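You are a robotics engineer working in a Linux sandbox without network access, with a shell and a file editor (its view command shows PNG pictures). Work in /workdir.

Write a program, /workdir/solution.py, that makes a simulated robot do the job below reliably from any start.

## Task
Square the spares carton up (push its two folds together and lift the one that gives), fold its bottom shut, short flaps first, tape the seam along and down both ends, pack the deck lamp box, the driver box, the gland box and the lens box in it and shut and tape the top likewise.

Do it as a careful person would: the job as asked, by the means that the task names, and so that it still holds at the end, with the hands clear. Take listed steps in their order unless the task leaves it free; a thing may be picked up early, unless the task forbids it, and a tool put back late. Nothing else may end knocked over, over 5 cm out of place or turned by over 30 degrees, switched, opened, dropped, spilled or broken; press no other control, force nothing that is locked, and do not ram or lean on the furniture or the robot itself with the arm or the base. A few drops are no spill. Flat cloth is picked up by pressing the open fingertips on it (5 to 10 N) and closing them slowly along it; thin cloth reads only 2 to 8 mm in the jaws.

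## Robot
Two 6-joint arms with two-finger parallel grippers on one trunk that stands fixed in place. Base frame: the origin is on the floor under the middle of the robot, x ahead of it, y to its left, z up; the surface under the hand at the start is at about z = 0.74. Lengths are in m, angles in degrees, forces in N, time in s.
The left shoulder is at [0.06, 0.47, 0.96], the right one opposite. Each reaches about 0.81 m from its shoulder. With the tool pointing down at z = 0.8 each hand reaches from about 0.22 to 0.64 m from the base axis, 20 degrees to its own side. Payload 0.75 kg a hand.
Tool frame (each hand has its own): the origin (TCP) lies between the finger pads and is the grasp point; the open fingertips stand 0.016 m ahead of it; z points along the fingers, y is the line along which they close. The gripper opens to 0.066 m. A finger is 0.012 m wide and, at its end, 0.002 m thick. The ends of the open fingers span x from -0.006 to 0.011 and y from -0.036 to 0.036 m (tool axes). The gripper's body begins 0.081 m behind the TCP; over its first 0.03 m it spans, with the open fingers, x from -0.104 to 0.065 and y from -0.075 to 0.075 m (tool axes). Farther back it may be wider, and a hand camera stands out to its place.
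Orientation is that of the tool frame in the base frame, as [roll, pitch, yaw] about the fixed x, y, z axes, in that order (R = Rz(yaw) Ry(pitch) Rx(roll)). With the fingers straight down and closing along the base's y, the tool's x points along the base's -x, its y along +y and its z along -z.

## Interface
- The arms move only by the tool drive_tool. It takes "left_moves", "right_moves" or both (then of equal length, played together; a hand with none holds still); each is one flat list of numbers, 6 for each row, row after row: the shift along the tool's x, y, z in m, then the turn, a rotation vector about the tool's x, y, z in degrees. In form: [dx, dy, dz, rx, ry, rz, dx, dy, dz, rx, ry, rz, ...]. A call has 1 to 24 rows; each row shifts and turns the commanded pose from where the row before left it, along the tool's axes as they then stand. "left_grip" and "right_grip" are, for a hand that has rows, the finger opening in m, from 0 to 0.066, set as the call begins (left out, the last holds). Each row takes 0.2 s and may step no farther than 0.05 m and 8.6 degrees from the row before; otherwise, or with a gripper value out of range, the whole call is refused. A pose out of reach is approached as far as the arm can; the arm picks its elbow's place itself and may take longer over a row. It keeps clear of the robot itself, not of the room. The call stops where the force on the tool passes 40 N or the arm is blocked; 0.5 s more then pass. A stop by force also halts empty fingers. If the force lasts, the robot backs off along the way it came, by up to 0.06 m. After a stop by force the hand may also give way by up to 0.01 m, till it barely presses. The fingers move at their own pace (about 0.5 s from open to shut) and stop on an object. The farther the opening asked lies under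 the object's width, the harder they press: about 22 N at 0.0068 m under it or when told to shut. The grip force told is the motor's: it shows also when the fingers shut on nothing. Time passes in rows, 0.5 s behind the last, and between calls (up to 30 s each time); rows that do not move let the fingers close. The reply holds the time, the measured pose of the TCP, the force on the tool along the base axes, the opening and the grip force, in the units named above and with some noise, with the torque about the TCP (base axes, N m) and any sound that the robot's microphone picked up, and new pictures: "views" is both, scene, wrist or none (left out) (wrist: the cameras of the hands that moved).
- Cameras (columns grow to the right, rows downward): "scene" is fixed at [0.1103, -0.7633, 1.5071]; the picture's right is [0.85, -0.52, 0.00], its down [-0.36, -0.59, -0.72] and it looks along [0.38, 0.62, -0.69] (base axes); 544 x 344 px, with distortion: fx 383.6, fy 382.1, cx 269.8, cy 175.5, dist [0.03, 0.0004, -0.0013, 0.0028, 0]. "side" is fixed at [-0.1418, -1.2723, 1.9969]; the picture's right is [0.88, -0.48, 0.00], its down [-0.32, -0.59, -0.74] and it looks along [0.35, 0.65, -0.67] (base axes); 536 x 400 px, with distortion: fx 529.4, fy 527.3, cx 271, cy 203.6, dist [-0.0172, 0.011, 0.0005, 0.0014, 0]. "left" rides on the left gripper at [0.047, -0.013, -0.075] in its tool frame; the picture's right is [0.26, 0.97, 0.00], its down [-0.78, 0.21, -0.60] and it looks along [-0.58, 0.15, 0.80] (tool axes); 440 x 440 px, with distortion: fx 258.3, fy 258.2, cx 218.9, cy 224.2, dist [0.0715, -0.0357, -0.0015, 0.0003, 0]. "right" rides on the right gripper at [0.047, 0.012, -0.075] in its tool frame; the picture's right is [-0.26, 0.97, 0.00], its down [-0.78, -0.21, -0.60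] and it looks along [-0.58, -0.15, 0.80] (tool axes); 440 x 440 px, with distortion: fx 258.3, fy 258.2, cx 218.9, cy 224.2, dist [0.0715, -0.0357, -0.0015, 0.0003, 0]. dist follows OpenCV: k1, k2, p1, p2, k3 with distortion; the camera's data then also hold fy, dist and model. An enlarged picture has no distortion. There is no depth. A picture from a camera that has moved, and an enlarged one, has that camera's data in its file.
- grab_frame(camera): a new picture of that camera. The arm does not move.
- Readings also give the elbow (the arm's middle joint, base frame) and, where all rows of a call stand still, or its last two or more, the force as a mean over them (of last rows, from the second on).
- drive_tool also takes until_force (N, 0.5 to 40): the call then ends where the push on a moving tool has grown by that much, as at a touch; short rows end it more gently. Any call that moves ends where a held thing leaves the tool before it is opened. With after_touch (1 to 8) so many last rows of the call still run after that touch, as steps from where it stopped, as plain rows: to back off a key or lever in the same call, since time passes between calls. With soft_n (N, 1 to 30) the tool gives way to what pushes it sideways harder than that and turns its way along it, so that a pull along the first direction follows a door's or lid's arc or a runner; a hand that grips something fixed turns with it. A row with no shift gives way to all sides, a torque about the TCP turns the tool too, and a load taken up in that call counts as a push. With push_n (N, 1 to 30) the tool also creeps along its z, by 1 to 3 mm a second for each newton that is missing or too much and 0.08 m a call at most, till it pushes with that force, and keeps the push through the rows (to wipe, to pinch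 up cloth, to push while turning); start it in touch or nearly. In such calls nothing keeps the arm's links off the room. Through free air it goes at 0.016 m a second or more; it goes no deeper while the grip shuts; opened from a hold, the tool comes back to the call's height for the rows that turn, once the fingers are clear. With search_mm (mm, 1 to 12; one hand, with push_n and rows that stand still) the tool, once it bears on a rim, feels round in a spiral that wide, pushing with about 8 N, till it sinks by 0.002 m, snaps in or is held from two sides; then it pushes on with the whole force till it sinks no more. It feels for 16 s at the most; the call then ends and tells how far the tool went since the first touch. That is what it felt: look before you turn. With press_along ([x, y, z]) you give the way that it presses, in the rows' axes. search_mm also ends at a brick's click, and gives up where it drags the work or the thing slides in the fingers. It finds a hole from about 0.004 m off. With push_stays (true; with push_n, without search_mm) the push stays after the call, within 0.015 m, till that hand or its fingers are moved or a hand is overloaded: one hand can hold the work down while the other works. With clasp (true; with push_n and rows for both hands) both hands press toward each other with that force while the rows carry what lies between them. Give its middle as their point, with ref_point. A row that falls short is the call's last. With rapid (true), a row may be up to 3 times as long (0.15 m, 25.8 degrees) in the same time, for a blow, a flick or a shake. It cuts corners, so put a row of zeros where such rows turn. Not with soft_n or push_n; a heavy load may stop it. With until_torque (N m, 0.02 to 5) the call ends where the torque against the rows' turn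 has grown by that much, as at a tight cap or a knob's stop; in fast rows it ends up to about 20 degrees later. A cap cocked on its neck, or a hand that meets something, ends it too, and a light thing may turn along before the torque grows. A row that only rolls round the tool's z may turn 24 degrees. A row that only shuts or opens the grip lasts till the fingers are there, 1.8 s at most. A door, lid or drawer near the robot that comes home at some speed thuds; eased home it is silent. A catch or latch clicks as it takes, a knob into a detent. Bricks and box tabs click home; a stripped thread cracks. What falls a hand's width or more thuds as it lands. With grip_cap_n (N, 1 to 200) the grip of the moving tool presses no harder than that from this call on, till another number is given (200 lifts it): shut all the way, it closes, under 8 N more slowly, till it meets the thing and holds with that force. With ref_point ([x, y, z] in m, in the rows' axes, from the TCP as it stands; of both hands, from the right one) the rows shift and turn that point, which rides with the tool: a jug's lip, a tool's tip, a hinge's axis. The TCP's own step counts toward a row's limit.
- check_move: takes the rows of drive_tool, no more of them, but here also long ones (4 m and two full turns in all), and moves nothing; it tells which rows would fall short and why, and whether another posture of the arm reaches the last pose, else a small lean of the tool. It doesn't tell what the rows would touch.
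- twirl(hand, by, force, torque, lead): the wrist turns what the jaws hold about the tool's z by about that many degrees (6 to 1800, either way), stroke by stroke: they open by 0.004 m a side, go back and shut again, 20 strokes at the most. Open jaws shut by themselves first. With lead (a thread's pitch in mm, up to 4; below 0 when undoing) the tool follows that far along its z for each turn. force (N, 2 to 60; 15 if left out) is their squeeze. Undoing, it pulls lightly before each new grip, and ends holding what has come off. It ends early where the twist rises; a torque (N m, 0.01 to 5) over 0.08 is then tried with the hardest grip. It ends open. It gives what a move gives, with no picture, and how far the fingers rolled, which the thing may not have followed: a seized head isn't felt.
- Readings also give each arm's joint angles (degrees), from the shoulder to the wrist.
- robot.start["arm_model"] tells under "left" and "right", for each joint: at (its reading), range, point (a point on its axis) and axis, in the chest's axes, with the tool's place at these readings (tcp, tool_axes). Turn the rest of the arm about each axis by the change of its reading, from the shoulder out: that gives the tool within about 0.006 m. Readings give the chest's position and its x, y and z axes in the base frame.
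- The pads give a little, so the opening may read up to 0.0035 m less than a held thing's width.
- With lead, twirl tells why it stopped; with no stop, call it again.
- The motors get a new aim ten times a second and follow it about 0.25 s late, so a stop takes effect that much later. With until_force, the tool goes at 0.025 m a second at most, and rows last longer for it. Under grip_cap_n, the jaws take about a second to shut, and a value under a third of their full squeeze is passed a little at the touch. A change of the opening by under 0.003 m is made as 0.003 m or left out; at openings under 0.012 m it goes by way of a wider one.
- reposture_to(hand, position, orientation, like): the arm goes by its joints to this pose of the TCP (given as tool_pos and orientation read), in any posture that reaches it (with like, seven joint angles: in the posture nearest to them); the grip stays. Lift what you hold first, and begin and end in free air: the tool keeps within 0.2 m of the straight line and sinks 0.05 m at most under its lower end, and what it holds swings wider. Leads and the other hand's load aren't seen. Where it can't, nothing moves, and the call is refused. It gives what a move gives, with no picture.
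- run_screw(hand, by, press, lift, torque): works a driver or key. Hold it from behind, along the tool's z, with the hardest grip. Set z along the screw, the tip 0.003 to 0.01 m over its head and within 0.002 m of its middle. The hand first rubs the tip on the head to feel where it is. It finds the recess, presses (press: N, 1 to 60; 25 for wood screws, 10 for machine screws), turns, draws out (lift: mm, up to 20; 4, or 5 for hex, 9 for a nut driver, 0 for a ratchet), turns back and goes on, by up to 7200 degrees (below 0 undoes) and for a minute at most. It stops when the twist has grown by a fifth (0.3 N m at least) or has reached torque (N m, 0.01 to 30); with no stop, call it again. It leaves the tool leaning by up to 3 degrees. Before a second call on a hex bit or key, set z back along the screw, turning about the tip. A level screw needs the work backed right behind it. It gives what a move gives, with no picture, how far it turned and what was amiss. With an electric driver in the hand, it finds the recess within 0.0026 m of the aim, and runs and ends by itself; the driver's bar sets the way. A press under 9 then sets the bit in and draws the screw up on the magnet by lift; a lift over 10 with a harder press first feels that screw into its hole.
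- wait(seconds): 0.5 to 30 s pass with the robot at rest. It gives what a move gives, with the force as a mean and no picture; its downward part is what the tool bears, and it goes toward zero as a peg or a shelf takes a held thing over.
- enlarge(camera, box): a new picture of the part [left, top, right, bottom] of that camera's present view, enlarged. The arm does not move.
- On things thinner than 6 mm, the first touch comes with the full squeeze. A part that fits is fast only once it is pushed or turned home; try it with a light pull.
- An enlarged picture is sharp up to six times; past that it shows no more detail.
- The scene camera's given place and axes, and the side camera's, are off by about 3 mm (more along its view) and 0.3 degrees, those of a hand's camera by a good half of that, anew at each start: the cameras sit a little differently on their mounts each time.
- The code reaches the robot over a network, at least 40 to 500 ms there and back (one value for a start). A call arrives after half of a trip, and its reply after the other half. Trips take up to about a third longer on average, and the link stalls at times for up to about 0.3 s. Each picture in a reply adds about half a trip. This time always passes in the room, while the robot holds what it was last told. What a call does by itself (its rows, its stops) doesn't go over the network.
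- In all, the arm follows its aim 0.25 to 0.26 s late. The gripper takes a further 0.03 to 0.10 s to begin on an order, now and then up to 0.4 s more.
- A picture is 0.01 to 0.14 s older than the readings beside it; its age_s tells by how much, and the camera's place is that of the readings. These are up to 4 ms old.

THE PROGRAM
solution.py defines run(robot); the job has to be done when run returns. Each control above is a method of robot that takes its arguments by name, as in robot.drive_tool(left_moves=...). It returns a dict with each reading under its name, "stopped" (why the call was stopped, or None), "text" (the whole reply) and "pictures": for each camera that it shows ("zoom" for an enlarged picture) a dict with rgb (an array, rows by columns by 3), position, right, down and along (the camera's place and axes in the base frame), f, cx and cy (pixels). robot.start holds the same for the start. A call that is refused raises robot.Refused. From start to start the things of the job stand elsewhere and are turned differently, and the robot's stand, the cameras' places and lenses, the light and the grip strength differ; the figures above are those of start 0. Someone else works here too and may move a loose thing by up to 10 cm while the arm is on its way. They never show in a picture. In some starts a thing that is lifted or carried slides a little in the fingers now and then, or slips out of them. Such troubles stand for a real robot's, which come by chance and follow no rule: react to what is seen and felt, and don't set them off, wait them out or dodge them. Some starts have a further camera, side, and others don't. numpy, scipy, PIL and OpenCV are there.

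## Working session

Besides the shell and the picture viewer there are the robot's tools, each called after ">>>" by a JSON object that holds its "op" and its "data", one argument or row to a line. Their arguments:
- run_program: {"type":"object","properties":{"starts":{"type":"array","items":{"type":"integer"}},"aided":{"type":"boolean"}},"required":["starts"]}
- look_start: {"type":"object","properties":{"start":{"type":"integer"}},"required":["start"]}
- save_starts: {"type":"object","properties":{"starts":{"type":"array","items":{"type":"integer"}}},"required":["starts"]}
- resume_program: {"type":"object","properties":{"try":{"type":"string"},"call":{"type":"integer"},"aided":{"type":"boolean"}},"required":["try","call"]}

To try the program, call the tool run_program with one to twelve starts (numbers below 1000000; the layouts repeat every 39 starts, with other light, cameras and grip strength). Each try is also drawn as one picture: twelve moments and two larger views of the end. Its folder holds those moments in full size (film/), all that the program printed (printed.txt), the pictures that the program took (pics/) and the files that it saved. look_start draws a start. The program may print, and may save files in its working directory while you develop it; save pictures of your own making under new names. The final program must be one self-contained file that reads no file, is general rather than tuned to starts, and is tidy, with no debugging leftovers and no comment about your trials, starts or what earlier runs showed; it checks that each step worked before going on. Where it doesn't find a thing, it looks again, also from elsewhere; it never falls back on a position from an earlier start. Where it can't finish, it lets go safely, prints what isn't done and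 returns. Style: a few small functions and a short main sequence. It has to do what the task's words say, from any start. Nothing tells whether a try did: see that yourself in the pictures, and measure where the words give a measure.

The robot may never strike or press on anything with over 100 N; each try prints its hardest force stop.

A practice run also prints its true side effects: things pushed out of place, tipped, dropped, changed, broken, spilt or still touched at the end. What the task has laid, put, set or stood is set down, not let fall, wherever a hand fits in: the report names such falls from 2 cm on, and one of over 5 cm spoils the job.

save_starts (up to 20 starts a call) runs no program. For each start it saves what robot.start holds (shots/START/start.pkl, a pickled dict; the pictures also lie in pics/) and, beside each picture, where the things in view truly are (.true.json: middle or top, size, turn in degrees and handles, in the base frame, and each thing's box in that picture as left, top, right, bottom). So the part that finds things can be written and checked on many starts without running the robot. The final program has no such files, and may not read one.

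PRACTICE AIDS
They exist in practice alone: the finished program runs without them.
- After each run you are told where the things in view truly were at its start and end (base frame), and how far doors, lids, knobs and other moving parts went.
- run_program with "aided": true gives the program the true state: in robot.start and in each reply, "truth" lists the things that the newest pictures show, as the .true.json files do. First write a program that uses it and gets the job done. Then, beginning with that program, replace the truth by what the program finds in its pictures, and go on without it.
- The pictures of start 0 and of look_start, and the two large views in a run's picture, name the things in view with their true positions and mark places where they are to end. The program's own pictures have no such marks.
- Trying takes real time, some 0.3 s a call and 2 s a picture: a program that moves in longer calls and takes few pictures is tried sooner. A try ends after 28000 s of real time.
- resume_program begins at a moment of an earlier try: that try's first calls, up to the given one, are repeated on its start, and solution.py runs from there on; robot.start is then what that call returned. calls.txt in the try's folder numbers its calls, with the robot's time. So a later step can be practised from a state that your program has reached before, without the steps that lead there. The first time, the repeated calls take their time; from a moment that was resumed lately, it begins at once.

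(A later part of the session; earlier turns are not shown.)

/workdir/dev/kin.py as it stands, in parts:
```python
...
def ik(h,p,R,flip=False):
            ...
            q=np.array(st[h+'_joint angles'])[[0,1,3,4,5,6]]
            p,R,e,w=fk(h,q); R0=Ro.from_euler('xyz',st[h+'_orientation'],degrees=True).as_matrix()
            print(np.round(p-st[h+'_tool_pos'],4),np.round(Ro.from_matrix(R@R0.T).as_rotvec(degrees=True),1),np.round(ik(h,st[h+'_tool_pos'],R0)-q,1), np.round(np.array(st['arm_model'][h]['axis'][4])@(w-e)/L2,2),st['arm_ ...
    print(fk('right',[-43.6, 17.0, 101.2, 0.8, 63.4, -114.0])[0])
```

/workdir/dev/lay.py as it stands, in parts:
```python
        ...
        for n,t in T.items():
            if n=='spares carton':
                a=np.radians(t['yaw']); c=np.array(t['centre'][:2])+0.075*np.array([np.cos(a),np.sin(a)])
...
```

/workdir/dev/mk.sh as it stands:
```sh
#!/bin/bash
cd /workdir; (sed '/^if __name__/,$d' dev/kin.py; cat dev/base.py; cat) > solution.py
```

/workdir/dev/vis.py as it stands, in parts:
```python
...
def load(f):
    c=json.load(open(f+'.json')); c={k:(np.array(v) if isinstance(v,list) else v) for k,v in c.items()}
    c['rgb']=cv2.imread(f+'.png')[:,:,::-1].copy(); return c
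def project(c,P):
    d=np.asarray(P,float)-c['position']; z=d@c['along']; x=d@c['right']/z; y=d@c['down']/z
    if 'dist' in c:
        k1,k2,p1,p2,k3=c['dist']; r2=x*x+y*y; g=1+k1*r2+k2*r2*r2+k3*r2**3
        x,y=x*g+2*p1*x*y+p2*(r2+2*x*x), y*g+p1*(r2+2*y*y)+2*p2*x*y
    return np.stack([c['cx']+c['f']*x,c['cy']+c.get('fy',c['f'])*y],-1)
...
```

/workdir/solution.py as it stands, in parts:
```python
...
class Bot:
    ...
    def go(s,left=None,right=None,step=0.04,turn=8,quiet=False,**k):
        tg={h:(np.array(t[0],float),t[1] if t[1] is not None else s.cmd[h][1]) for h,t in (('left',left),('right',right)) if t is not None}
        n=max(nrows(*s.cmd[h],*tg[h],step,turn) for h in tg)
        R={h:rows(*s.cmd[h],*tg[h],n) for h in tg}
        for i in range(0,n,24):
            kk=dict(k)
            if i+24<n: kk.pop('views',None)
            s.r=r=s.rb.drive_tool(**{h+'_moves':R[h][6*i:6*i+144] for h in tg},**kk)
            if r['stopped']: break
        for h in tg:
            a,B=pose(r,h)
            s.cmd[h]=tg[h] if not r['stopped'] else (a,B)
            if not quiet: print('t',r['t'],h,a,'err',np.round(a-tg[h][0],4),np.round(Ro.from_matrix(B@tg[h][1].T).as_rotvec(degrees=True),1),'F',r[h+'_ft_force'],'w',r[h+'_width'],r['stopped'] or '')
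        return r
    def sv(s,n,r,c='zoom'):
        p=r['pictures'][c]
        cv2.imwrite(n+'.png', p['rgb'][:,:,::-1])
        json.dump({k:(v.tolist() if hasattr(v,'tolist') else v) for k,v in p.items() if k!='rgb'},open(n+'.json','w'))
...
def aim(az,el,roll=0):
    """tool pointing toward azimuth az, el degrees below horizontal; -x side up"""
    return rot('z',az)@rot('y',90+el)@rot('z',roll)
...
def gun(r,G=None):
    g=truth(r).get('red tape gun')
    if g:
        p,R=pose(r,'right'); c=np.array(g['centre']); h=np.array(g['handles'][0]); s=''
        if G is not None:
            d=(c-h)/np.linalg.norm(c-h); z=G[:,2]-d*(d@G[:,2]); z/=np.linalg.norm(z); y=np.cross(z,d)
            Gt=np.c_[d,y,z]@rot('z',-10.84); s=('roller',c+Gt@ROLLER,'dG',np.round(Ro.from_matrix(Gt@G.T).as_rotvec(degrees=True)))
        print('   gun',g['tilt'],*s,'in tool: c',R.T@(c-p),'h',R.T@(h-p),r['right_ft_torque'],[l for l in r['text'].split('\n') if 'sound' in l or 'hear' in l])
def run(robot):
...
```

View /workdir/pics/t.png

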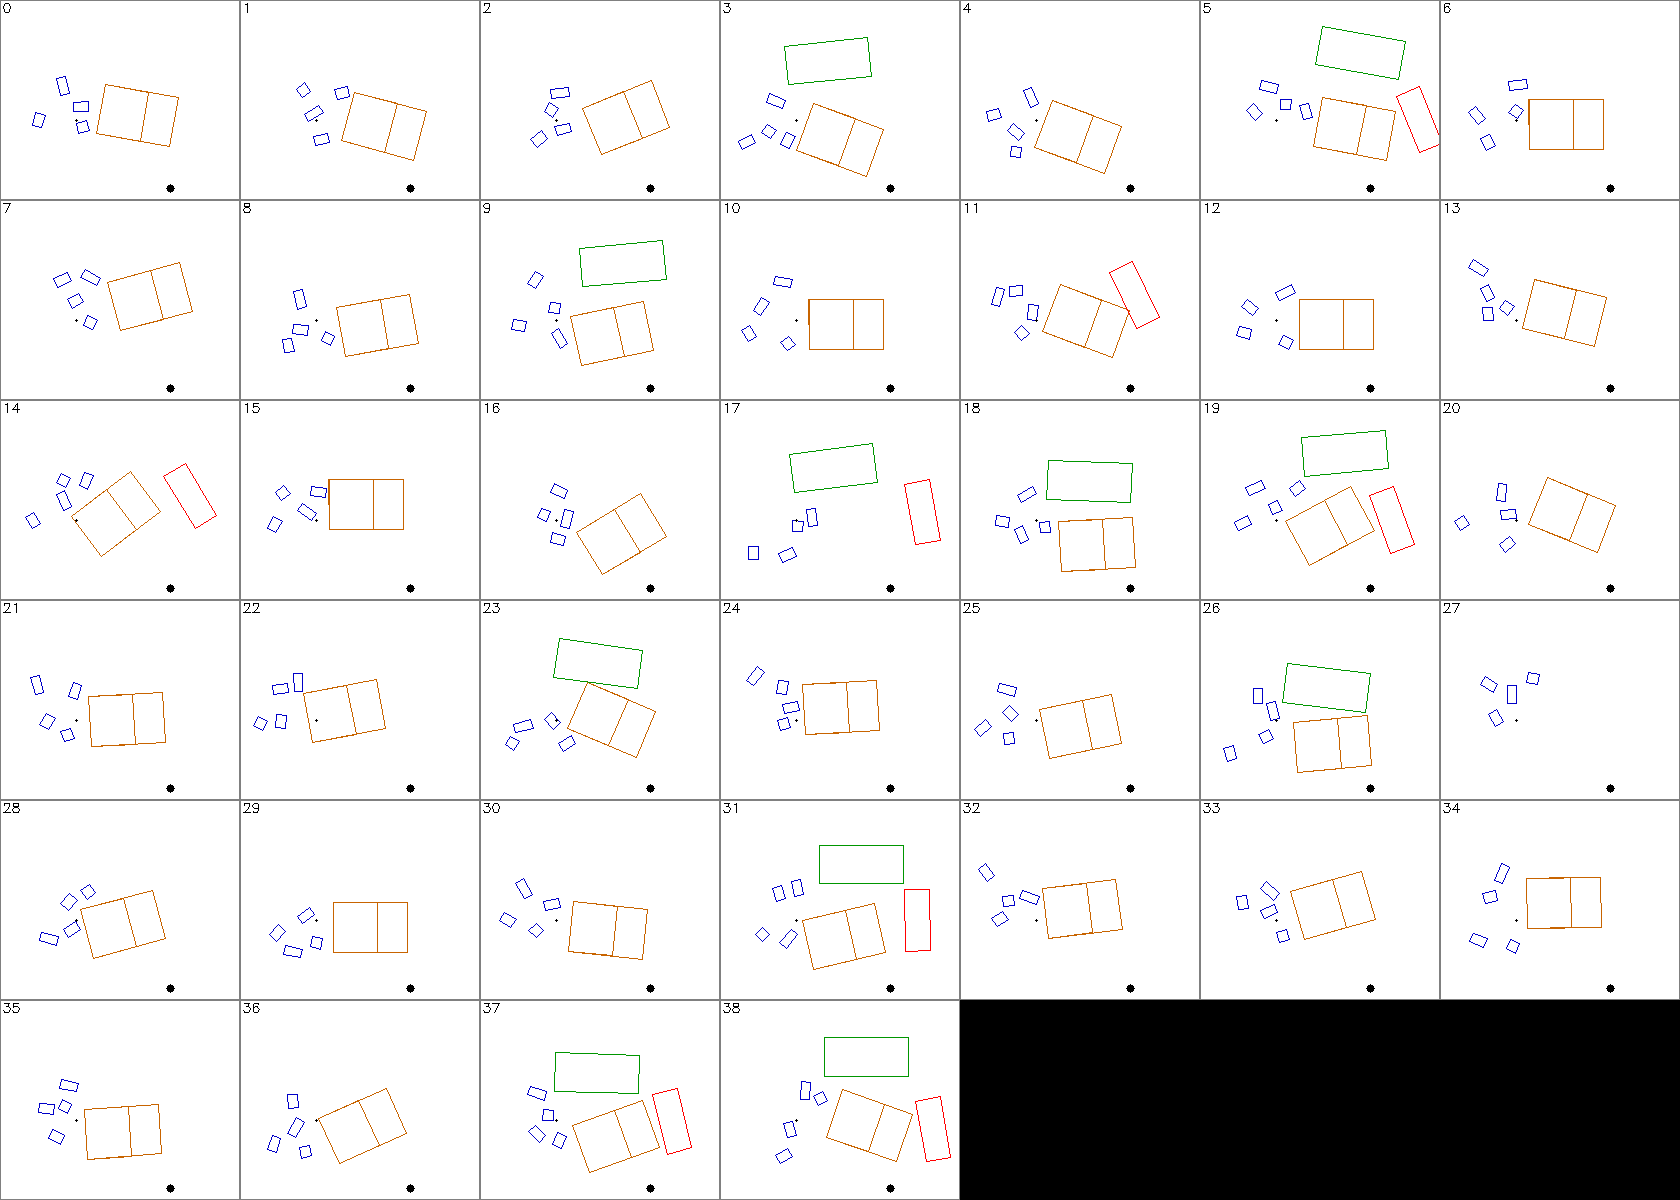

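```bash
cd /workdir; cat > dev/base.py <<'EOF'
import numpy as np, cv2, json, time, os, sys, glob, pickle
from scipy.spatial.transform import Rotation as Ro
np.set_printoptions(precision=3,suppress=True,linewidth=160)
Z=np.array([0,0,1.])
def V(*a): return np.array(a,float)
def pose(r,h):
    return np.array(r[h+'_tool_pos']), Ro.from_euler('xyz',r[h+'_orientation'],degrees=True).as_matrix()
def rot(ax,a):
    v={'x':[1,0,0],'y':[0,1,0],'z':[0,0,1]}[ax] if isinstance(ax,str) else ax
    v=np.array(v,float); return Ro.from_rotvec(v/np.linalg.norm(v)*np.radians(a)).as_matrix()
def sin(a): return np.sin(np.radians(a))
def cos(a): return np.cos(np.radians(a))
def nrows(p,R,q,S,step,turn):
    rv=Ro.from_matrix(R.T@S).as_rotvec()
    return int(max(np.linalg.norm(q-p)/step,np.degrees(np.linalg.norm(rv))/turn))+1
def rows(p,R,q,S,n):
    rv=Ro.from_matrix(R.T@S).as_rotvec()
    out=[];ps=[]
    for i in range(n):
        out.append([float(x) for x in list(R.T@(q-p)/n)+list(np.degrees(rv)/n)])
        R=R@Ro.from_rotvec(rv/n).as_matrix(); ps.append((p+(q-p)*(i+1)/n,R))
    return out,ps
class Bot:
    def __init__(s,robot):
        s.rb=robot; s.r=robot.start; s.cmd={h:pose(s.r,h) for h in ('left','right')}; s.hist=[]; s.mem={}; s.T={}
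        if s.r['t']>0:
            best=None
            for f in sorted(glob.glob('../*/cmds.pkl'))[::-1][:40]:
                for e in pickle.load(open(f,'rb')):
                    d=abs(e['t']-s.r['t'])*0.01+sum(np.abs(np.array(s.r[h+'_tool_pos'])-e[h]).sum() for h in s.cmd)
                    if best is None or d<best[0]: best=(d,e,f)
            print('resumed',best[0],best[2]); s.cmd=dict(best[1]['cmd']); s.mem=dict(best[1]['mem']); s.T=dict(best[1]['T'])
        s.note(s.r)
    def note(s,r):
        s.r=r; s.T.update(truth(r))
        s.hist.append(dict(t=r['t'],left=r['left_tool_pos'],right=r['right_tool_pos'],cmd=dict(s.cmd),mem=dict(s.mem),T=dict(s.T)))
        pickle.dump(s.hist,open('cmds.pkl','wb')); return r
    def wait(s,t): return s.note(s.rb.wait(seconds=t))
    def go(s,left=None,right=None,step=0.04,turn=8,quiet=False,hold=0,**k):
        tg={h:(t if isinstance(t,list) else [t]) for h,t in (('left',left),('right',right)) if t is not None}
        R={h:[] for h in tg}; P={h:[] for h in tg}; cur={h:s.cmd[h] for h in tg}
        for j in range(max(len(t) for t in tg.values())):
            nx={h:tg[h][min(j,len(tg[h])-1)] for h in tg}
            nx={h:(np.array(t[0],float),cur[h][1] if t[1] is None else t[1]) for h,t in nx.items()}
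            n=max(nrows(*cur[h],*nx[h],step,turn) for h in tg)
            for h in tg:
                a,c=rows(*cur[h],*nx[h],n); R[h]+=a; P[h]+=c
            cur=nx
        for h in tg:
            R[h]+=[[0.]*6]*hold; P[h]+=[cur[h]]*hold
            bad=[p for p,S in P[h] if ik(h,p,S) is None]
            if bad: print('OUT OF REACH',h,bad[0]); raise RuntimeError('reach')
        n=len(R[h])
        for i in range(0,n,24):
            kk=dict(k)
            if i+24<n: kk.pop('views',None)
            r=s.rb.drive_tool(**{h+'_moves':sum(R[h][i:i+24],[]) for h in tg},**kk)
            for h in tg: s.cmd[h]=pose(r,h) if r['stopped'] else P[h][min(i+23,n-1)]
            s.note(r)
            if r['stopped']: break
        if not quiet:
            print('t',r['t'],*['%s %s e%s F%s w%.3f'%(h[0].upper(),pose(r,h)[0],np.round((pose(r,h)[0]-cur[h][0])*1e3).astype(int),np.round(r[h+'_ft_force']).astype(int),r[h+'_width']) for h in tg],r['stopped'] or '',state(r))
        return r
    def grip(s,**k):
        return s.go(**{h:s.cmd[h] for h in k},**{h+'_grip':w for h,w in k.items()},hold=2)
    def sv(s,n,r,c='zoom'):
        p=r['pictures'][c]
        cv2.imwrite(n+'.png', p['rgb'][:,:,::-1])
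        json.dump({k:(v.tolist() if hasattr(v,'tolist') else v) for k,v in p.items() if k!='rgb'},open(n+'.json','w'))
    def zoom(s,n,cam,P,half=0.2):
        c=s.mem.get(cam) if cam in ('scene','side') else None
        if c is None:
            c=s.rb.grab_frame(camera=cam)['pictures'][cam]
            if cam in ('scene','side'): s.mem[cam]={**c,'rgb':np.zeros(c['rgb'].shape[:2]+(0,))}
        u,v=proj(c,P); H,W=c['rgb'].shape[:2]; half=min(half*c['f']/np.linalg.norm(np.array(P)-c['position']),W/2); hh=half*H/W
        u=min(max(u,half),W-half); v=min(max(v,hh),H-hh)
        r=s.rb.enlarge(camera=cam,box=[int(u-half),int(v-hh),int(u+half),int(v+hh)]); s.sv(n,r); return r
def proj(c,P):
    d=np.array(P,float)-c['position']; z=d@c['along']
    return np.array([c['cx']+c['f']*(d@c['right'])/z, c['cy']+c.get('fy',c['f'])*(d@c['down'])/z])
def aim(az,el,roll=0):
    """tool pointing toward azimuth az, el degrees below horizontal; -x side up"""
    return rot('z',az)@rot('y',90+el)@rot('z',roll)
def truth(r):
    return {t['name'].replace('spares carton ',''):t for t in r.get('truth',[])}
def state(r):
    T=truth(r); o=[]
    for k,v in sorted(T.items()):
        if 'now' in v and abs(v['now'])>1 and k!='back wall' and not (k=='left wall' and 'right wall' in T): o.append('%s %.0f'%(''.join(w[0] for w in k.split()),v['now']))
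    c=T.get('spares carton')
    return '| '+' '.join(o)+(' c%s y%d t%d'%(c['centre'],c['yaw'],c['tilt']) if c else '')
_log=open('log.txt','w')
def print(*a):
    _log.write(' '.join(str(x) for x in a)+'\n'); _log.flush()
def tip(p,R): return np.array(p,float)-0.016*R[:,2],R
def gunR(t,n,g):
    t=np.array(t,float);n=np.array(n,float);c,s=np.cos(np.radians(g)),np.sin(np.radians(g))
    x=-(c*t+s*n); y=c*n-s*t
    return np.c_[x,y,np.cross(x,y)]
ROLLER=np.array([0.1415,-0.050,0])
def gun(r,G=None):
    g=truth(r).get('red tape gun')
    if g:
        p,R=pose(r,'right'); c=np.array(g['centre']); h=np.array(g['handles'][0]); s=''
        if G is not None:
            d=(c-h)/np.linalg.norm(c-h); z=G[:,2]-d*(d@G[:,2]); z/=np.linalg.norm(z); y=np.cross(z,d)
            Gt=np.c_[d,y,z]@rot('z',-10.84); s=('roller',c+Gt@ROLLER,'dG',np.round(Ro.from_matrix(Gt@G.T).as_rotvec(degrees=True)))
        print('   gun',g['tilt'],*s,'in tool: c',R.T@(c-p),'h',R.T@(h-p),r['right_ft_torque'],[l for l in r['text'].split('\n') if 'sound' in l or 'hear' in l])
EOF
cat > dev/lg.sh <<'EOF'
#!/bin/bash
cd /workdir; d=$(ls -d runs/* | tail -1); echo $d; cat $d/log.txt; tail -n 5 $d/printed.txt
EOF
chmod +x dev/lg.sh
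cat > /tmp/e.py <<'EOF'
def run(robot):
    b=Bot(robot)
    # drag the flat carton to the middle after pushing the lamp box aside
    D=aim(0,90)
    RL=aim(-90,42); RR=aim(90,75)
    b.go(left=tip([0.38,-0.04,0.88],RL),right=tip([0.38,-0.45,0.88],RR))
    r=b.go(left=tip([0.39,-0.045,0.76],RL),right=tip([0.38,-0.45,0.765],RR))
    r=b.go(left=tip([0.39,-0.045,0.742],RL),right=tip([0.38,-0.45,0.742],RR),step=0.005)
    r=b.go(left=tip([0.39,-0.068,0.742],RL),right=tip([0.38,-0.42,0.742],RR),step=0.008)
    def arc(a,r=0.15,dy=0): return tip([0.38,-0.285+dy-r*cos(a),0.738+r*sin(a)],RR)
    r=b.go(right=[arc(a,0.15,0.015) for a in (4,7,10,15,20,30,40,50,60)],step=0.01)
    r=b.go(right=[arc(a,0.142,0.004) for a in (70,80,88)],step=0.01)
    r=b.go(left=[tip([0.39,-0.04,0.75],RL),tip([0.42,0.02,0.88],RL)],views='scene')
    for a in (100,110,120,130,140):
        r=b.go(right=arc(a,0.142,0.0),step=0.01)
    r=b.wait(1)
    for a in (125,110,95,80,70):
        r=b.go(right=arc(a,0.152),step=0.01)
    r=b.go(right=arc(70,0.2),views='scene')
    for i in range(2):
        print(state(b.wait(3)))
EOF
dev/mk.sh < /tmp/e.py
```

```text
(no output)
```

>>> {"op": "run_program", "data": {
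  "starts": [10],
  "aided": true
}}

```text
start 10: the program ran to its end; ended at 39 s after 21 calls; force stops 1, the hardest at 40 N; side effects: none; picture: runs/017_start10/film.png
truly, at the start (base frame, m): spares carton middle [0.38, -0.175, 0.742], turned -90.0 degrees; deck lamp box middle [0.283, 0.039, 0.761], turned -50.0 degrees; spares carton inside top [0.335, -0.175, 0.818], turned -90.0 degrees; driver box middle [0.468, 0.174, 0.755], turned -34.0 degrees; gland box middle [0.332, 0.234, 0.756], turned 122.0 degrees; lens box middle [0.59, 0.064, 0.753], turned 79.0 degrees; spares carton left bottom flap middle [0.295, -0.14, 0.748], turned to 0.0 degrees (shut 90.0, open 0.0); spares carton left wall middle [0.38, -0.14, 0.748], turned to 2.0 degrees (shut 90.0, open 0.0); spares carton front bottom flap middle [0.291, -0.175, 0.742], turned to 0.0 degrees (shut 90.0, open 0.0); spares carton left top flap middle [0.465, -0.14, 0.748], turned to 0.0 degrees (shut 90.0, open 0.0); spares carton back bottom flap middle [0.291, -0.325, 0.751], turned to 0.0 degrees (shut 90.0, open 0.0); spares carton front top flap middle [0.469, -0.175, 0.742], turned to 0.0 degrees (shut 90.0, open 0.0); spares carton back wall middle [0.38, -0.325, 0.751], turned to 178.0 degrees (shut 90.0, open 0.0); spares carton right bottom flap middle [0.295, -0.36, 0.744], turned to -0.0 degrees (shut 90.0, open 0.0); spares carton right wall middle [0.38, -0.36, 0.744], turned to 2.0 degrees (shut 90.0, open 0.0); spares carton back top flap middle [0.469, -0.325, 0.751], turned to 0.0 degrees (shut 90.0, open 0.0)
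truly, at the end (base frame, m): spares carton middle [0.39, -0.181, 0.742], turned -89.0 degrees; deck lamp box middle [0.283, 0.039, 0.761], turned -50.0 degrees; spares carton inside top [0.345, -0.182, 0.818], turned -89.0 degrees; driver box middle [0.468, 0.174, 0.755], turned -34.0 degrees; gland box middle [0.332, 0.234, 0.756], turned 122.0 degrees; lens box middle [0.59, 0.064, 0.753], turned 79.0 degrees; spares carton right wall middle [0.393, -0.312, 0.816], turned to 75.6 degrees (shut 90.0, open 0.0); spares carton left wall middle [0.388, -0.088, 0.817], turned to 75.6 degrees (shut 90.0, open 0.0); spares carton left top flap middle [0.473, -0.087, 0.817], turned to 1.3 degrees (shut 90.0, open 0.0); spares carton back wall middle [0.391, -0.218, 0.891], turned to 104.4 degrees (shut 90.0, open 0.0); spares carton right bottom flap middle [0.308, -0.313, 0.816], turned to 0.0 degrees (shut 90.0, open 0.0); spares carton right top flap middle [0.478, -0.31, 0.816], turned to -0.0 degrees (shut 90.0, open 0.0); spares carton back bottom flap middle [0.302, -0.22, 0.891], turned to 0.0 degrees (shut 90.0, open 0.0); spares carton left bottom flap middle [0.303, -0.09, 0.817], turned to -0.0 degrees (shut 90.0, open 0.0); spares carton back top flap middle [0.479, -0.216, 0.891], turned to -0.0 degrees (shut 90.0, open 0.0); spares carton front top flap middle [0.479, -0.179, 0.742], turned to 0.0 degrees (shut 90.0, open 0.0)
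truly, parts that move: spares carton left bottom flap turns from 90 (shut) to 0 (open) degrees: 0 at the start, 0 to 0 on the way, -0 at the end; spares carton left wall turns from 90 (shut) to 0 (open) degrees: 2 at the start, 2 to 135 on the way, 75.6 at the end; spares carton front bottom flap turns from 90 (shut) to 0 (open) degrees: 0 at the start, 0 to 1 on the way, 1 at the end; spares carton left top flap turns from 90 (shut) to 0 (open) degrees: 0 at the start, 0 to 2.4 on the way, 1.3 at the end; spares carton back bottom flap turns from 90 (shut) to 0 (open) degrees: 0 at the start, 0 to 0 on the way, 0 at the end; spares carton front top flap turns from 90 (shut) to 0 (open) degrees: 0 at the start, 0 to 0 on the way, 0 at the end; spares carton back wall turns from 90 (shut) to 0 (open) degrees: 178 at the start, 45 to 178 on the way, 104.4 at the end; spares carton right bottom flap turns from 90 (shut) to 0 (open) degrees: -0 at the start, -0 to -0 on the way, 0 at the end
```

```bash
/workdir/dev/lg.sh
```

```text
runs/017_start10
t 3.2 L [ 0.379 -0.026  0.896] e[-1  2  5] F[-4  3  0] w0.066 R [ 0.378 -0.451  0.895] e[-2  3  0] F[-5  1 -1] w0.066  | rw 2 c[0.38, -0.175, 0.742] y-90 t0
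t 4.6 L [ 0.388 -0.032  0.776] e[-2  1  6] F[-3  4  3] w0.066 R [ 0.384 -0.451  0.784] e[4 3 4] F[ 2 -1  1] w0.066  | rw 2 c[0.38, -0.175, 0.742] y-90 t0
t 6.1 L [ 0.39  -0.034  0.761] e[-1 -1  9] F[-5  3  5] w0.066 R [ 0.383 -0.45   0.761] e[3 5 3] F[1 0 2] w0.066  | rw 2 c[0.38, -0.175, 0.742] y-90 t0
t 7.9 L [ 0.399 -0.046  0.762] e[ 9 10  9] F[0 3 5] w0.066 R [ 0.385 -0.44   0.759] e[  5 -15   1] F[ 0 -4  6] w0.066 stopped in row 4 (left hand): the force on the tool passed its limit at 40 N (the readings are from after the stop); the commanded pose is now the measured one | rw 2 c[0.389, -0.169, 0.742] y-91 t0
t 12.5 R [ 0.383 -0.358  0.884] e[ 3 -9  0] F[-1 -9  9] w0.066  | rw 62 c[0.395, -0.168, 0.742] y-91 t0
t 14.4 R [ 0.383 -0.294  0.902] e[ 3 -4  7] F[-3 -5  9] w0.066  | rw 88 c[0.394, -0.169, 0.742] y-90 t1
t 16.0 L [0.418 0.029 0.879] e[ -2  -2 -12] F[ 5 -4 -2] w0.066  | rw 88 c[0.393, -0.169, 0.742] y-90 t1
t 17.2 R [ 0.382 -0.265  0.901] e[ 2 -1  8] F[-3 -2 11] w0.066  | rw 98 c[0.392, -0.168, 0.743] y-89 t1
t 18.4 R [ 0.381 -0.24   0.896] e[1 1 9] F[-2  0 11] w0.066  | rw 108 c[0.39, -0.168, 0.742] y-89 t1
t 19.6 R [ 0.382 -0.216  0.887] e[ 2  2 10] F[-2  1 11] w0.066  | rw 118 c[0.39, -0.168, 0.742] y-88 t0
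t 20.8 R [ 0.384 -0.205  0.868] e[ 4 -8  5] F[ -6 -10   9] w0.066  | ltf 2 rw 135 c[0.392, -0.185, 0.75] y-89 t4
t 22.0 R [ 0.389 -0.194  0.866] e[  9 -13  21] F[-10 -24  30] w0.066  | ltf 2 rw 135 c[0.399, -0.176, 0.748] y-89 t3
t 24.9 R [ 0.383 -0.204  0.871] e[ 3 -2 -7] F[5 1 0] w0.066  | ltf 2 rw 132 c[0.391, -0.181, 0.748] y-89 t3
t 26.3 R [ 0.382 -0.237  0.889] e[ 2  1 -8] F[ 4  2 -1] w0.066  | ltf 1 rw 115 c[0.39, -0.181, 0.742] y-89 t0
t 27.6 R [ 0.382 -0.275  0.899] e[ 2  1 -5] F[5 2 0] w0.066  | ltf 1 rw 100 c[0.39, -0.181, 0.742] y-89 t0
t 29.2 R [ 0.383 -0.314  0.901] e[ 3  1 -2] F[3 1 3] w0.066  | ltf 1 rw 86 c[0.39, -0.181, 0.742] y-89 t0
t 30.3 R [ 0.382 -0.34   0.896] e[2 1 0] F[5 0 4] w0.066  | ltf 1 rw 76 c[0.39, -0.181, 0.742] y-89 t0
t 31.3 R [ 0.378 -0.357  0.932] e[-3  0 -9] F[ 0  0 -3] w0.066  | ltf 1 rw 76 c[0.39, -0.181, 0.742] y-89 t0
| ltf 1 rw 76 c[0.39, -0.181, 0.742] y-89 t0
| ltf 1 rw 76 c[0.39, -0.181, 0.742] y-89 t0
```

```bash
cd /workdir; cat > /tmp/e.py <<'EOF'
def clasp(c,yaw,turn,gap,al=35):
    """both tool poses with the fingertips gap/2 each side of c along the carton's y"""
    Y=rot('z',yaw); Q=Y@rot('y',turn)
    o={}
    for h,s in (('left',-1),('right',1)):
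        d=V(1,0,-1)/2**.5; z=V(0,s,0)*cos(al)+d*sin(al); x=d*cos(al)-V(0,s,0)*sin(al)
        R=Q@np.c_[x,np.cross(z,x),z]
        o[h]=tip(np.array(c)-Y@V(0,s*gap/2,0),R)
    return o
def run(robot):
    b=Bot(robot)
    c=V(0.39,-0.195,0.818)
    b.go(right=(b.cmd['right'][0]+V(0,-0.05,0),None))
    b.go(**clasp(c+V(0,0,0.1),0,0,0.32))
    b.go(**clasp(c,0,0,0.30))
    b.go(**clasp(c,0,0,0.24),step=0.01)
    b.go(**clasp(c,0,0,0.215),step=0.01)
    b.go(**clasp(c,0,0,0.20),step=0.01,views='scene')
    c=V(0.39,-0.12,0.92)
    b.go(**clasp(V(0.39,-0.18,0.92),0,0,0.20),step=0.02)
    b.go(**clasp(c,0,45,0.20),step=0.02,turn=5)
    b.go(**clasp(c,0,90,0.20),step=0.02,turn=5,views='scene')
    b.go(**clasp(c,20,90,0.20),step=0.02,turn=5)
    for z in (0.88,0.868):
        c[2]=z
        b.go(**clasp(c,20,90,0.20),step=0.01)
    b.go(**clasp(c,20,90,0.29),step=0.01,views='scene')
    for k,v in sorted(b.T.items()):
        if 'pivot' in v: print(k,v['centre'],v['pivot'],v['axis'],v['now'])
EOF
dev/mk.sh < /tmp/e.py
```

```text
(no output)
```

>>> {"op": "resume_program", "data": {
  "try": "017_start10",
  "call": 21,
  "aided": true
}}

```text
start 10: the program ran to its end; ended at 58 s after 13 calls; force stops 1, the hardest at 40 N; side effects: none; picture: runs/018_start10/film.png
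truly, at the start (base frame, m): spares carton middle [0.38, -0.175, 0.742], turned -90.0 degrees; deck lamp box middle [0.283, 0.039, 0.761], turned -50.0 degrees; spares carton inside top [0.335, -0.175, 0.818], turned -90.0 degrees; driver box middle [0.468, 0.174, 0.755], turned -34.0 degrees; gland box middle [0.332, 0.234, 0.756], turned 122.0 degrees; lens box middle [0.59, 0.064, 0.753], turned 79.0 degrees; spares carton left bottom flap middle [0.295, -0.14, 0.748], turned to 0.0 degrees (shut 90.0, open 0.0); spares carton left wall middle [0.38, -0.14, 0.748], turned to 2.0 degrees (shut 90.0, open 0.0); spares carton front bottom flap middle [0.291, -0.175, 0.742], turned to 0.0 degrees (shut 90.0, open 0.0); spares carton left top flap middle [0.465, -0.14, 0.748], turned to 0.0 degrees (shut 90.0, open 0.0); spares carton back bottom flap middle [0.291, -0.325, 0.751], turned to 0.0 degrees (shut 90.0, open 0.0); spares carton front top flap middle [0.469, -0.175, 0.742], turned to 0.0 degrees (shut 90.0, open 0.0); spares carton back wall middle [0.38, -0.325, 0.751], turned to 178.0 degrees (shut 90.0, open 0.0); spares carton right bottom flap middle [0.295, -0.36, 0.744], turned to -0.0 degrees (shut 90.0, open 0.0); spares carton right wall middle [0.38, -0.36, 0.744], turned to 2.0 degrees (shut 90.0, open 0.0); spares carton back top flap middle [0.469, -0.325, 0.751], turned to 0.0 degrees (shut 90.0, open 0.0)
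truly, at the end (base frame, m): spares carton middle [0.39, -0.181, 0.742], turned -89.0 degrees; deck lamp box middle [0.283, 0.039, 0.761], turned -50.0 degrees; spares carton inside top [0.345, -0.182, 0.818], turned -89.0 degrees; driver box middle [0.468, 0.174, 0.755], turned -34.0 degrees; gland box middle [0.332, 0.234, 0.756], turned 122.0 degrees; lens box middle [0.59, 0.064, 0.753], turned 79.0 degrees; spares carton back top flap middle [0.479, -0.216, 0.891], turned to -0.0 degrees (shut 90.0, open 0.0); spares carton back wall middle [0.391, -0.218, 0.891], turned to 104.4 degrees (shut 90.0, open 0.0); spares carton right top flap middle [0.478, -0.31, 0.816], turned to -0.0 degrees (shut 90.0, open 0.0); spares carton right wall middle [0.393, -0.312, 0.816], turned to 75.6 degrees (shut 90.0, open 0.0); spares carton left wall middle [0.388, -0.088, 0.817], turned to 75.6 degrees (shut 90.0, open 0.0); spares carton back bottom flap middle [0.302, -0.22, 0.891], turned to 0.0 degrees (shut 90.0, open 0.0); spares carton left bottom flap middle [0.303, -0.09, 0.817], turned to -0.0 degrees (shut 90.0, open 0.0); spares carton right bottom flap middle [0.308, -0.313, 0.816], turned to 0.0 degrees (shut 90.0, open 0.0); spares carton left top flap middle [0.473, -0.087, 0.817], turned to 1.3 degrees (shut 90.0, open 0.0); spares carton front top flap middle [0.479, -0.179, 0.742], turned to 0.0 degrees (shut 90.0, open 0.0)
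truly, parts that move: spares carton left bottom flap turns from 90 (shut) to 0 (open) degrees: 0 at the start, 0 to 0 on the way, -0 at the end; spares carton left wall turns from 90 (shut) to 0 (open) degrees: 2 at the start, 2 to 135 on the way, 75.6 at the end; spares carton front bottom flap turns from 90 (shut) to 0 (open) degrees: 0 at the start, 0 to 1 on the way, 1 at the end; spares carton left top flap turns from 90 (shut) to 0 (open) degrees: 0 at the start, 0 to 2.4 on the way, 1.3 at the end; spares carton back bottom flap turns from 90 (shut) to 0 (open) degrees: 0 at the start, 0 to 0 on the way, 0 at the end; spares carton front top flap turns from 90 (shut) to 0 (open) degrees: 0 at the start, 0 to 0 on the way, 0 at the end; spares carton back wall turns from 90 (shut) to 0 (open) degrees: 178 at the start, 45 to 178 on the way, 104.4 at the end; spares carton right bottom flap turns from 90 (shut) to 0 (open) degrees: -0 at the start, -0 to -0 on the way, 0 at the end
```

```bash
/workdir/dev/lg.sh
```

```text
runs/018_start10
resumed 0.0006000000000000519 ../017_start10/cmds.pkl
t 39.5 R [ 0.382 -0.405  0.937] e[ 2  2 -4] F[ 5  1 -1] w0.066  | ltf 1 rw 76 c[0.39, -0.181, 0.742] y-89 t0
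t 41.5 L [ 0.392 -0.012  0.907] e[  9  10 -18] F[ 4 -5 -3] w0.066 R [ 0.385 -0.375  0.932] e[ 1 -6  8] F[1 0 2] w0.066  | ltf 1 rw 76 c[0.39, -0.181, 0.742] y-89 t0
t 42.2 L [ 0.391 -0.013  0.908] e[ 8 19 84] F[ 0 -1  0] w0.066 R [ 0.385 -0.375  0.931] e[  1 -16 107] F[1 1 2] w0.066  | ltf 1 rw 76 c[0.39, -0.181, 0.742] y-89 t0
t 43.6 L [ 0.391 -0.041  0.916] e[ 8 21 91] F[-3  5  2] w0.066 R [ 0.386 -0.346  0.928] e[  2 -18 104] F[ 0 -1  1] w0.066  | ltf 1 rw 76 c[0.39, -0.181, 0.742] y-89 t0
t 44.6 L [ 0.391 -0.053  0.915] e[ 7 21 91] F[-3  5  2] w0.066 R [ 0.386 -0.333  0.926] e[  3 -18 102] F[ 1 -1  2] w0.066  | ltf 1 rw 76 c[0.39, -0.181, 0.742] y-89 t0
t 45.4 L [ 0.391 -0.06   0.915] e[ 7 21 91] F[-3  5  1] w0.066 R [ 0.387 -0.326  0.926] e[  3 -18 101] F[ 1 -1  2] w0.066  | ltf 1 rw 76 c[0.39, -0.181, 0.742] y-89 t0
t 47.2 L [ 0.405 -0.051  0.988] e[22 15 61] F[-1  0 -3] w0.066 R [ 0.4   -0.3    1.009] e[17 -7 82] F[ 2  1 -3] w0.066  | ltf 1 rw 76 c[0.39, -0.181, 0.742] y-89 t0
t 49.8 L [0.411 0.01  1.018] e[21 17 89] F[-6  4 -2] w0.066 R [ 0.408 -0.242  1.013] e[18 -9 84] F[-5 -2 -1] w0.066  | ltf 1 rw 76 c[0.39, -0.181, 0.742] y-89 t0
t 52.2 L [0.418 0.009 1.014] e[22 16 88] F[-6  5 -1] w0.066 R [ 0.414 -0.24   1.009] e[17 -7 83] F[-5  0  0] w0.066  | ltf 1 rw 76 c[0.39, -0.181, 0.742] y-89 t0
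t 53.8 L [0.384 0.004 1.003] e[26 15 76] F[ 6 -3 -1] w0.066 R [ 0.454 -0.235  1.003] e[ 19 -11  77] F[-8 -2 -1] w0.066  | ltf 1 rw 76 c[0.39, -0.181, 0.742] y-89 t0
t 55.4 L [0.375 0.006 0.984] e[18 17 97] F[ 1 -1  2] w0.066 R [ 0.449 -0.237  0.968] e[ 15 -13  82] F[1 0 2] w0.066  | ltf 1 rw 76 c[0.39, -0.181, 0.742] y-89 t0
t 56.4 L [0.373 0.006 0.975] e[ 16  18 101] F[1 0 2] w0.066 R [ 0.448 -0.238  0.956] e[ 13 -14  82] F[3 1 3] w0.066  | ltf 1 rw 76 c[0.39, -0.181, 0.742] y-89 t0
t 57.9 L [0.358 0.046 0.958] e[16 15 83] F[ 5 -3 -2] w0.066 R [ 0.459 -0.281  0.956] e[  9 -14  81] F[-7  0  0] w0.066  | ltf 1 rw 76 c[0.39, -0.181, 0.742] y-89 t0
back bottom flap [0.302, -0.22, 0.891] [0.34, -0.219, 0.891] [0.02, -1.0, 0.0] 0.0
back top flap [0.479, -0.216, 0.891] [0.441, -0.217, 0.891] [-0.02, 1.0, 0.0] -0.0
back wall [0.391, -0.218, 0.891] [0.393, -0.328, 0.889] [-1.0, -0.02, 0.0] 104.4
front bottom flap [0.301, -0.183, 0.742] [0.339, -0.182, 0.742] [-0.02, 1.0, 0.0] 1.0
front top flap [0.479, -0.179, 0.742] [0.44, -0.18, 0.742] [0.02, -1.0, 0.0] 0.0
left bottom flap [0.303, -0.09, 0.817] [0.341, -0.089, 0.817] [0.01, -0.25, 0.97] -0.0
left top flap [0.473, -0.087, 0.817] [0.434, -0.087, 0.817] [-0.01, 0.25, -0.97] 1.3
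left wall [0.388, -0.088, 0.817] [0.388, -0.108, 0.889] [-1.0, -0.02, 0.0] 75.6
right bottom flap [0.308, -0.313, 0.816] [0.346, -0.313, 0.816] [-0.01, 0.25, -0.97] 0.0
right top flap [0.478, -0.31, 0.816] [0.44, -0.31, 0.816] [0.01, -0.25, 0.97] -0.0
right wall [0.393, -0.312, 0.816] [0.392, -0.291, 0.743] [-1.0, -0.02, 0.0] 75.6
```

```bash
cd /workdir; tail -n 14 runs/018_start10/calls.txt; python3 - <<'EOF'
import re
s=open('/tmp/e.py').read()
s=s[:s.index("    b.go(**clasp(c,0,0,0.24)")]
s=s.replace("b.go(**clasp(c,0,0,0.30))","print(b.r['text']); r=b.go(**clasp(c,0,0,0.30)); print(r['text']); print([ (h,ik(h,*b.cmd[h])) for h in b.cmd])")
open('/tmp/e2.py','w').write(s)
EOF
dev/mk.sh < /tmp/e2.py
```

```text
21 38.5 s wait
22 39.5 s drive_tool
23 41.5 s drive_tool
24 42.2 s drive_tool
25 43.6 s drive_tool
26 44.6 s drive_tool
27 45.4 s drive_tool
28 47.2 s drive_tool
29 49.8 s drive_tool
30 52.2 s drive_tool
31 53.8 s drive_tool
32 55.4 s drive_tool
33 56.4 s drive_tool
34 57.9 s drive_tool
```

>>> {"op": "resume_program", "data": {
  "try": "017_start10",
  "call": 21,
  "aided": false
}}

```text
start 10: the program ran to its end; ended at 42 s after 3 calls; force stops 0; side effects: none; picture: runs/019_start10/film.png
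truly, at the start (base frame, m): spares carton middle [0.38, -0.175, 0.742], turned -90.0 degrees; deck lamp box middle [0.283, 0.039, 0.761], turned -50.0 degrees; spares carton inside top [0.335, -0.175, 0.818], turned -90.0 degrees; driver box middle [0.468, 0.174, 0.755], turned -34.0 degrees; gland box middle [0.332, 0.234, 0.756], turned 122.0 degrees; lens box middle [0.59, 0.064, 0.753], turned 79.0 degrees; spares carton left bottom flap middle [0.295, -0.14, 0.748], turned to 0.0 degrees (shut 90.0, open 0.0); spares carton left wall middle [0.38, -0.14, 0.748], turned to 2.0 degrees (shut 90.0, open 0.0); spares carton front bottom flap middle [0.291, -0.175, 0.742], turned to 0.0 degrees (shut 90.0, open 0.0); spares carton left top flap middle [0.465, -0.14, 0.748], turned to 0.0 degrees (shut 90.0, open 0.0); spares carton back bottom flap middle [0.291, -0.325, 0.751], turned to 0.0 degrees (shut 90.0, open 0.0); spares carton front top flap middle [0.469, -0.175, 0.742], turned to 0.0 degrees (shut 90.0, open 0.0); spares carton back wall middle [0.38, -0.325, 0.751], turned to 178.0 degrees (shut 90.0, open 0.0); spares carton right bottom flap middle [0.295, -0.36, 0.744], turned to -0.0 degrees (shut 90.0, open 0.0); spares carton right wall middle [0.38, -0.36, 0.744], turned to 2.0 degrees (shut 90.0, open 0.0); spares carton back top flap middle [0.469, -0.325, 0.751], turned to 0.0 degrees (shut 90.0, open 0.0)
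truly, at the end (base frame, m): spares carton middle [0.39, -0.181, 0.742], turned -89.0 degrees; deck lamp box middle [0.283, 0.039, 0.761], turned -50.0 degrees; driver box middle [0.468, 0.174, 0.755], turned -34.0 degrees; gland box middle [0.332, 0.234, 0.756], turned 122.0 degrees; lens box middle [0.59, 0.064, 0.753], turned 79.0 degrees; spares carton left wall middle [0.388, -0.088, 0.817], turned to 75.6 degrees (shut 90.0, open 0.0); spares carton left bottom flap middle [0.303, -0.09, 0.817], turned to -0.0 degrees (shut 90.0, open 0.0); spares carton left top flap middle [0.473, -0.087, 0.817], turned to 1.3 degrees (shut 90.0, open 0.0); spares carton right wall middle [0.393, -0.312, 0.816], turned to 75.6 degrees (shut 90.0, open 0.0); spares carton right top flap middle [0.478, -0.31, 0.816], turned to -0.0 degrees (shut 90.0, open 0.0); spares carton back wall middle [0.391, -0.218, 0.891], turned to 104.4 degrees (shut 90.0, open 0.0); spares carton right bottom flap middle [0.308, -0.313, 0.816], turned to 0.0 degrees (shut 90.0, open 0.0); spares carton back top flap middle [0.479, -0.216, 0.891], turned to -0.0 degrees (shut 90.0, open 0.0); spares carton back bottom flap middle [0.302, -0.22, 0.891], turned to 0.0 degrees (shut 90.0, open 0.0); spares carton front bottom flap middle [0.301, -0.183, 0.742], turned to 1.0 degrees (shut 90.0, open 0.0); spares carton front top flap middle [0.479, -0.179, 0.742], turned to 0.0 degrees (shut 90.0, open 0.0)
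truly, parts that move: spares carton left bottom flap turns from 90 (shut) to 0 (open) degrees: 0 at the start, 0 to 0 on the way, -0 at the end; spares carton left wall turns from 90 (shut) to 0 (open) degrees: 2 at the start, 2 to 75.6 on the way, 75.6 at the end; spares carton front bottom flap turns from 90 (shut) to 0 (open) degrees: 0 at the start, 0 to 1 on the way, 1 at the end; spares carton left top flap turns from 90 (shut) to 0 (open) degrees: 0 at the start, 0 to 1.3 on the way, 1.3 at the end; spares carton back bottom flap turns from 90 (shut) to 0 (open) degrees: 0 at the start, 0 to 0 on the way, 0 at the end; spares carton front top flap turns from 90 (shut) to 0 (open) degrees: 0 at the start, 0 to 0 on the way, 0 at the end; spares carton back wall turns from 90 (shut) to 0 (open) degrees: 178 at the start, 104.4 to 178 on the way, 104.4 at the end; spares carton right bottom flap turns from 90 (shut) to 0 (open) degrees: -0 at the start, -0 to -0 on the way, 0 at the end
```

```bash
/workdir/dev/lg.sh
```

```text
runs/019_start10
resumed 0.0 ../018_start10/cmds.pkl
t 39.5 R [ 0.382 -0.405  0.937] e[ 2  2 -4] F[ 5  1 -1] w0.066  | 
t 41.4 L [ 0.392 -0.012  0.906] e[  9  10 -18] F[ 4 -5 -3] w0.066 R [ 0.385 -0.375  0.933] e[ 2 -6  8] F[1 1 2] w0.066  | 
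t: 41.4
left_tool_pos: [0.3922, -0.0122, 0.9063]
left_orientation: [130.3, 39.8, 51.6]
left_ft_force: [3.7, -4.9, -2.9]
left_ft_torque: [-0.12, -0.04, -0.08]
left_width: 0.066
left_gripper_force: 0.1
left_joint angles: [50.7, 26.9, 0.0, 103.6, 123.8, 17.0, -175.7]
left_elbow: [0.1798, 0.3238, 1.201]
left hand out of reach, approached as far as the arm can: row 7 (row 7: joint 6 at its end (1 is at the shoulder); short by 0.004 m and 3.0 degrees)
right_tool_pos: [0.3852, -0.3746, 0.9326]
right_orientation: [-132.1, 34.5, -54.5]
right_ft_force: [0.8, 0.6, 1.7]
right_ft_torque: [-0.13, 0.0, -0.08]
right_width: 0.066
right_gripper_force: 0.1
right_joint angles: [-11.9, -2.0, 0.0, 138.9, 74.9, 56.2, -174.8]
right_elbow: [0.108, -0.4799, 1.2619]
right hand out of reach, approached as far as the arm can: row 7 (row 7: joint 6 at its end (1 is at the shoulder); short by 0.003 m and 3.0 degrees)
left joints allow a turn about the tool's z of: [0.0, -350.0]
right joints allow a turn about the tool's z of: [350.0, 0.0]
chest position: [0.0, 0.0001, 0.9601]
chest axes: [[1.0, 0.0, 0.0], [0.0, 1.0, 0.0], [0.0, 0.0, 1.0]]
stops so far: 1, the hardest at 40 N
t 42.3 L [ 0.391 -0.012  0.906] e[ 8 20 82] F[-1  1 -1] w0.066 R [ 0.384 -0.374  0.931] e[  1 -16 107] F[1 1 2] w0.066  | 
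t: 42.3
left_tool_pos: [0.3913, -0.0122, 0.906]
left_orientation: [130.5, 39.7, 51.5]
left_ft_force: [-0.8, 1.2, -0.6]
left_ft_torque: [-0.06, 0.01, -0.04]
left_width: 0.066
left_gripper_force: 0.0
left_joint angles: [50.7, 26.9, 0.0, 103.6, 122.9, 17.0, -175.0]
left_elbow: [0.1798, 0.3238, 1.201]
left hand out of reach, approached as far as the arm can: row 1 (row 1: joint 6 at its end (1 is at the shoulder); short by 0.024 m and 1.0 degrees)
right_tool_pos: [0.3844, -0.3742, 0.9313]
right_orientation: [-132.0, 34.7, -54.4]
right_ft_force: [0.7, 1.0, 1.9]
right_ft_torque: [-0.1, 0.04, -0.02]
right_width: 0.066
right_gripper_force: 0.1
right_joint angles: [-11.9, -1.8, 0.0, 139.1, 75.4, 56.3, -175.3]
right_elbow: [0.1088, -0.48, 1.262]
right hand out of reach, approached as far as the arm can: row 1 (row 1: joint 6 at its end (1 is at the shoulder); short by 0.031 m and 0.0 degrees)
left joints allow a turn about the tool's z of: [0.0, -350.0]
right joints allow a turn about the tool's z of: [350.0, 0.0]
chest position: [0.0, 0.0001, 0.9601]
chest axes: [[1.0, 0.0, 0.0], [0.0, 1.0, 0.0], [0.0, 0.0, 1.0]]
stops so far: 1, the hardest at 40 N
[('left', array([ 54.365,  40.669, 103.509, 163.365,  31.04 , 139.885])), ('right', array([-12.032,  27.141, 141.689,  99.175,  63.79 , 141.4  ]))]
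```

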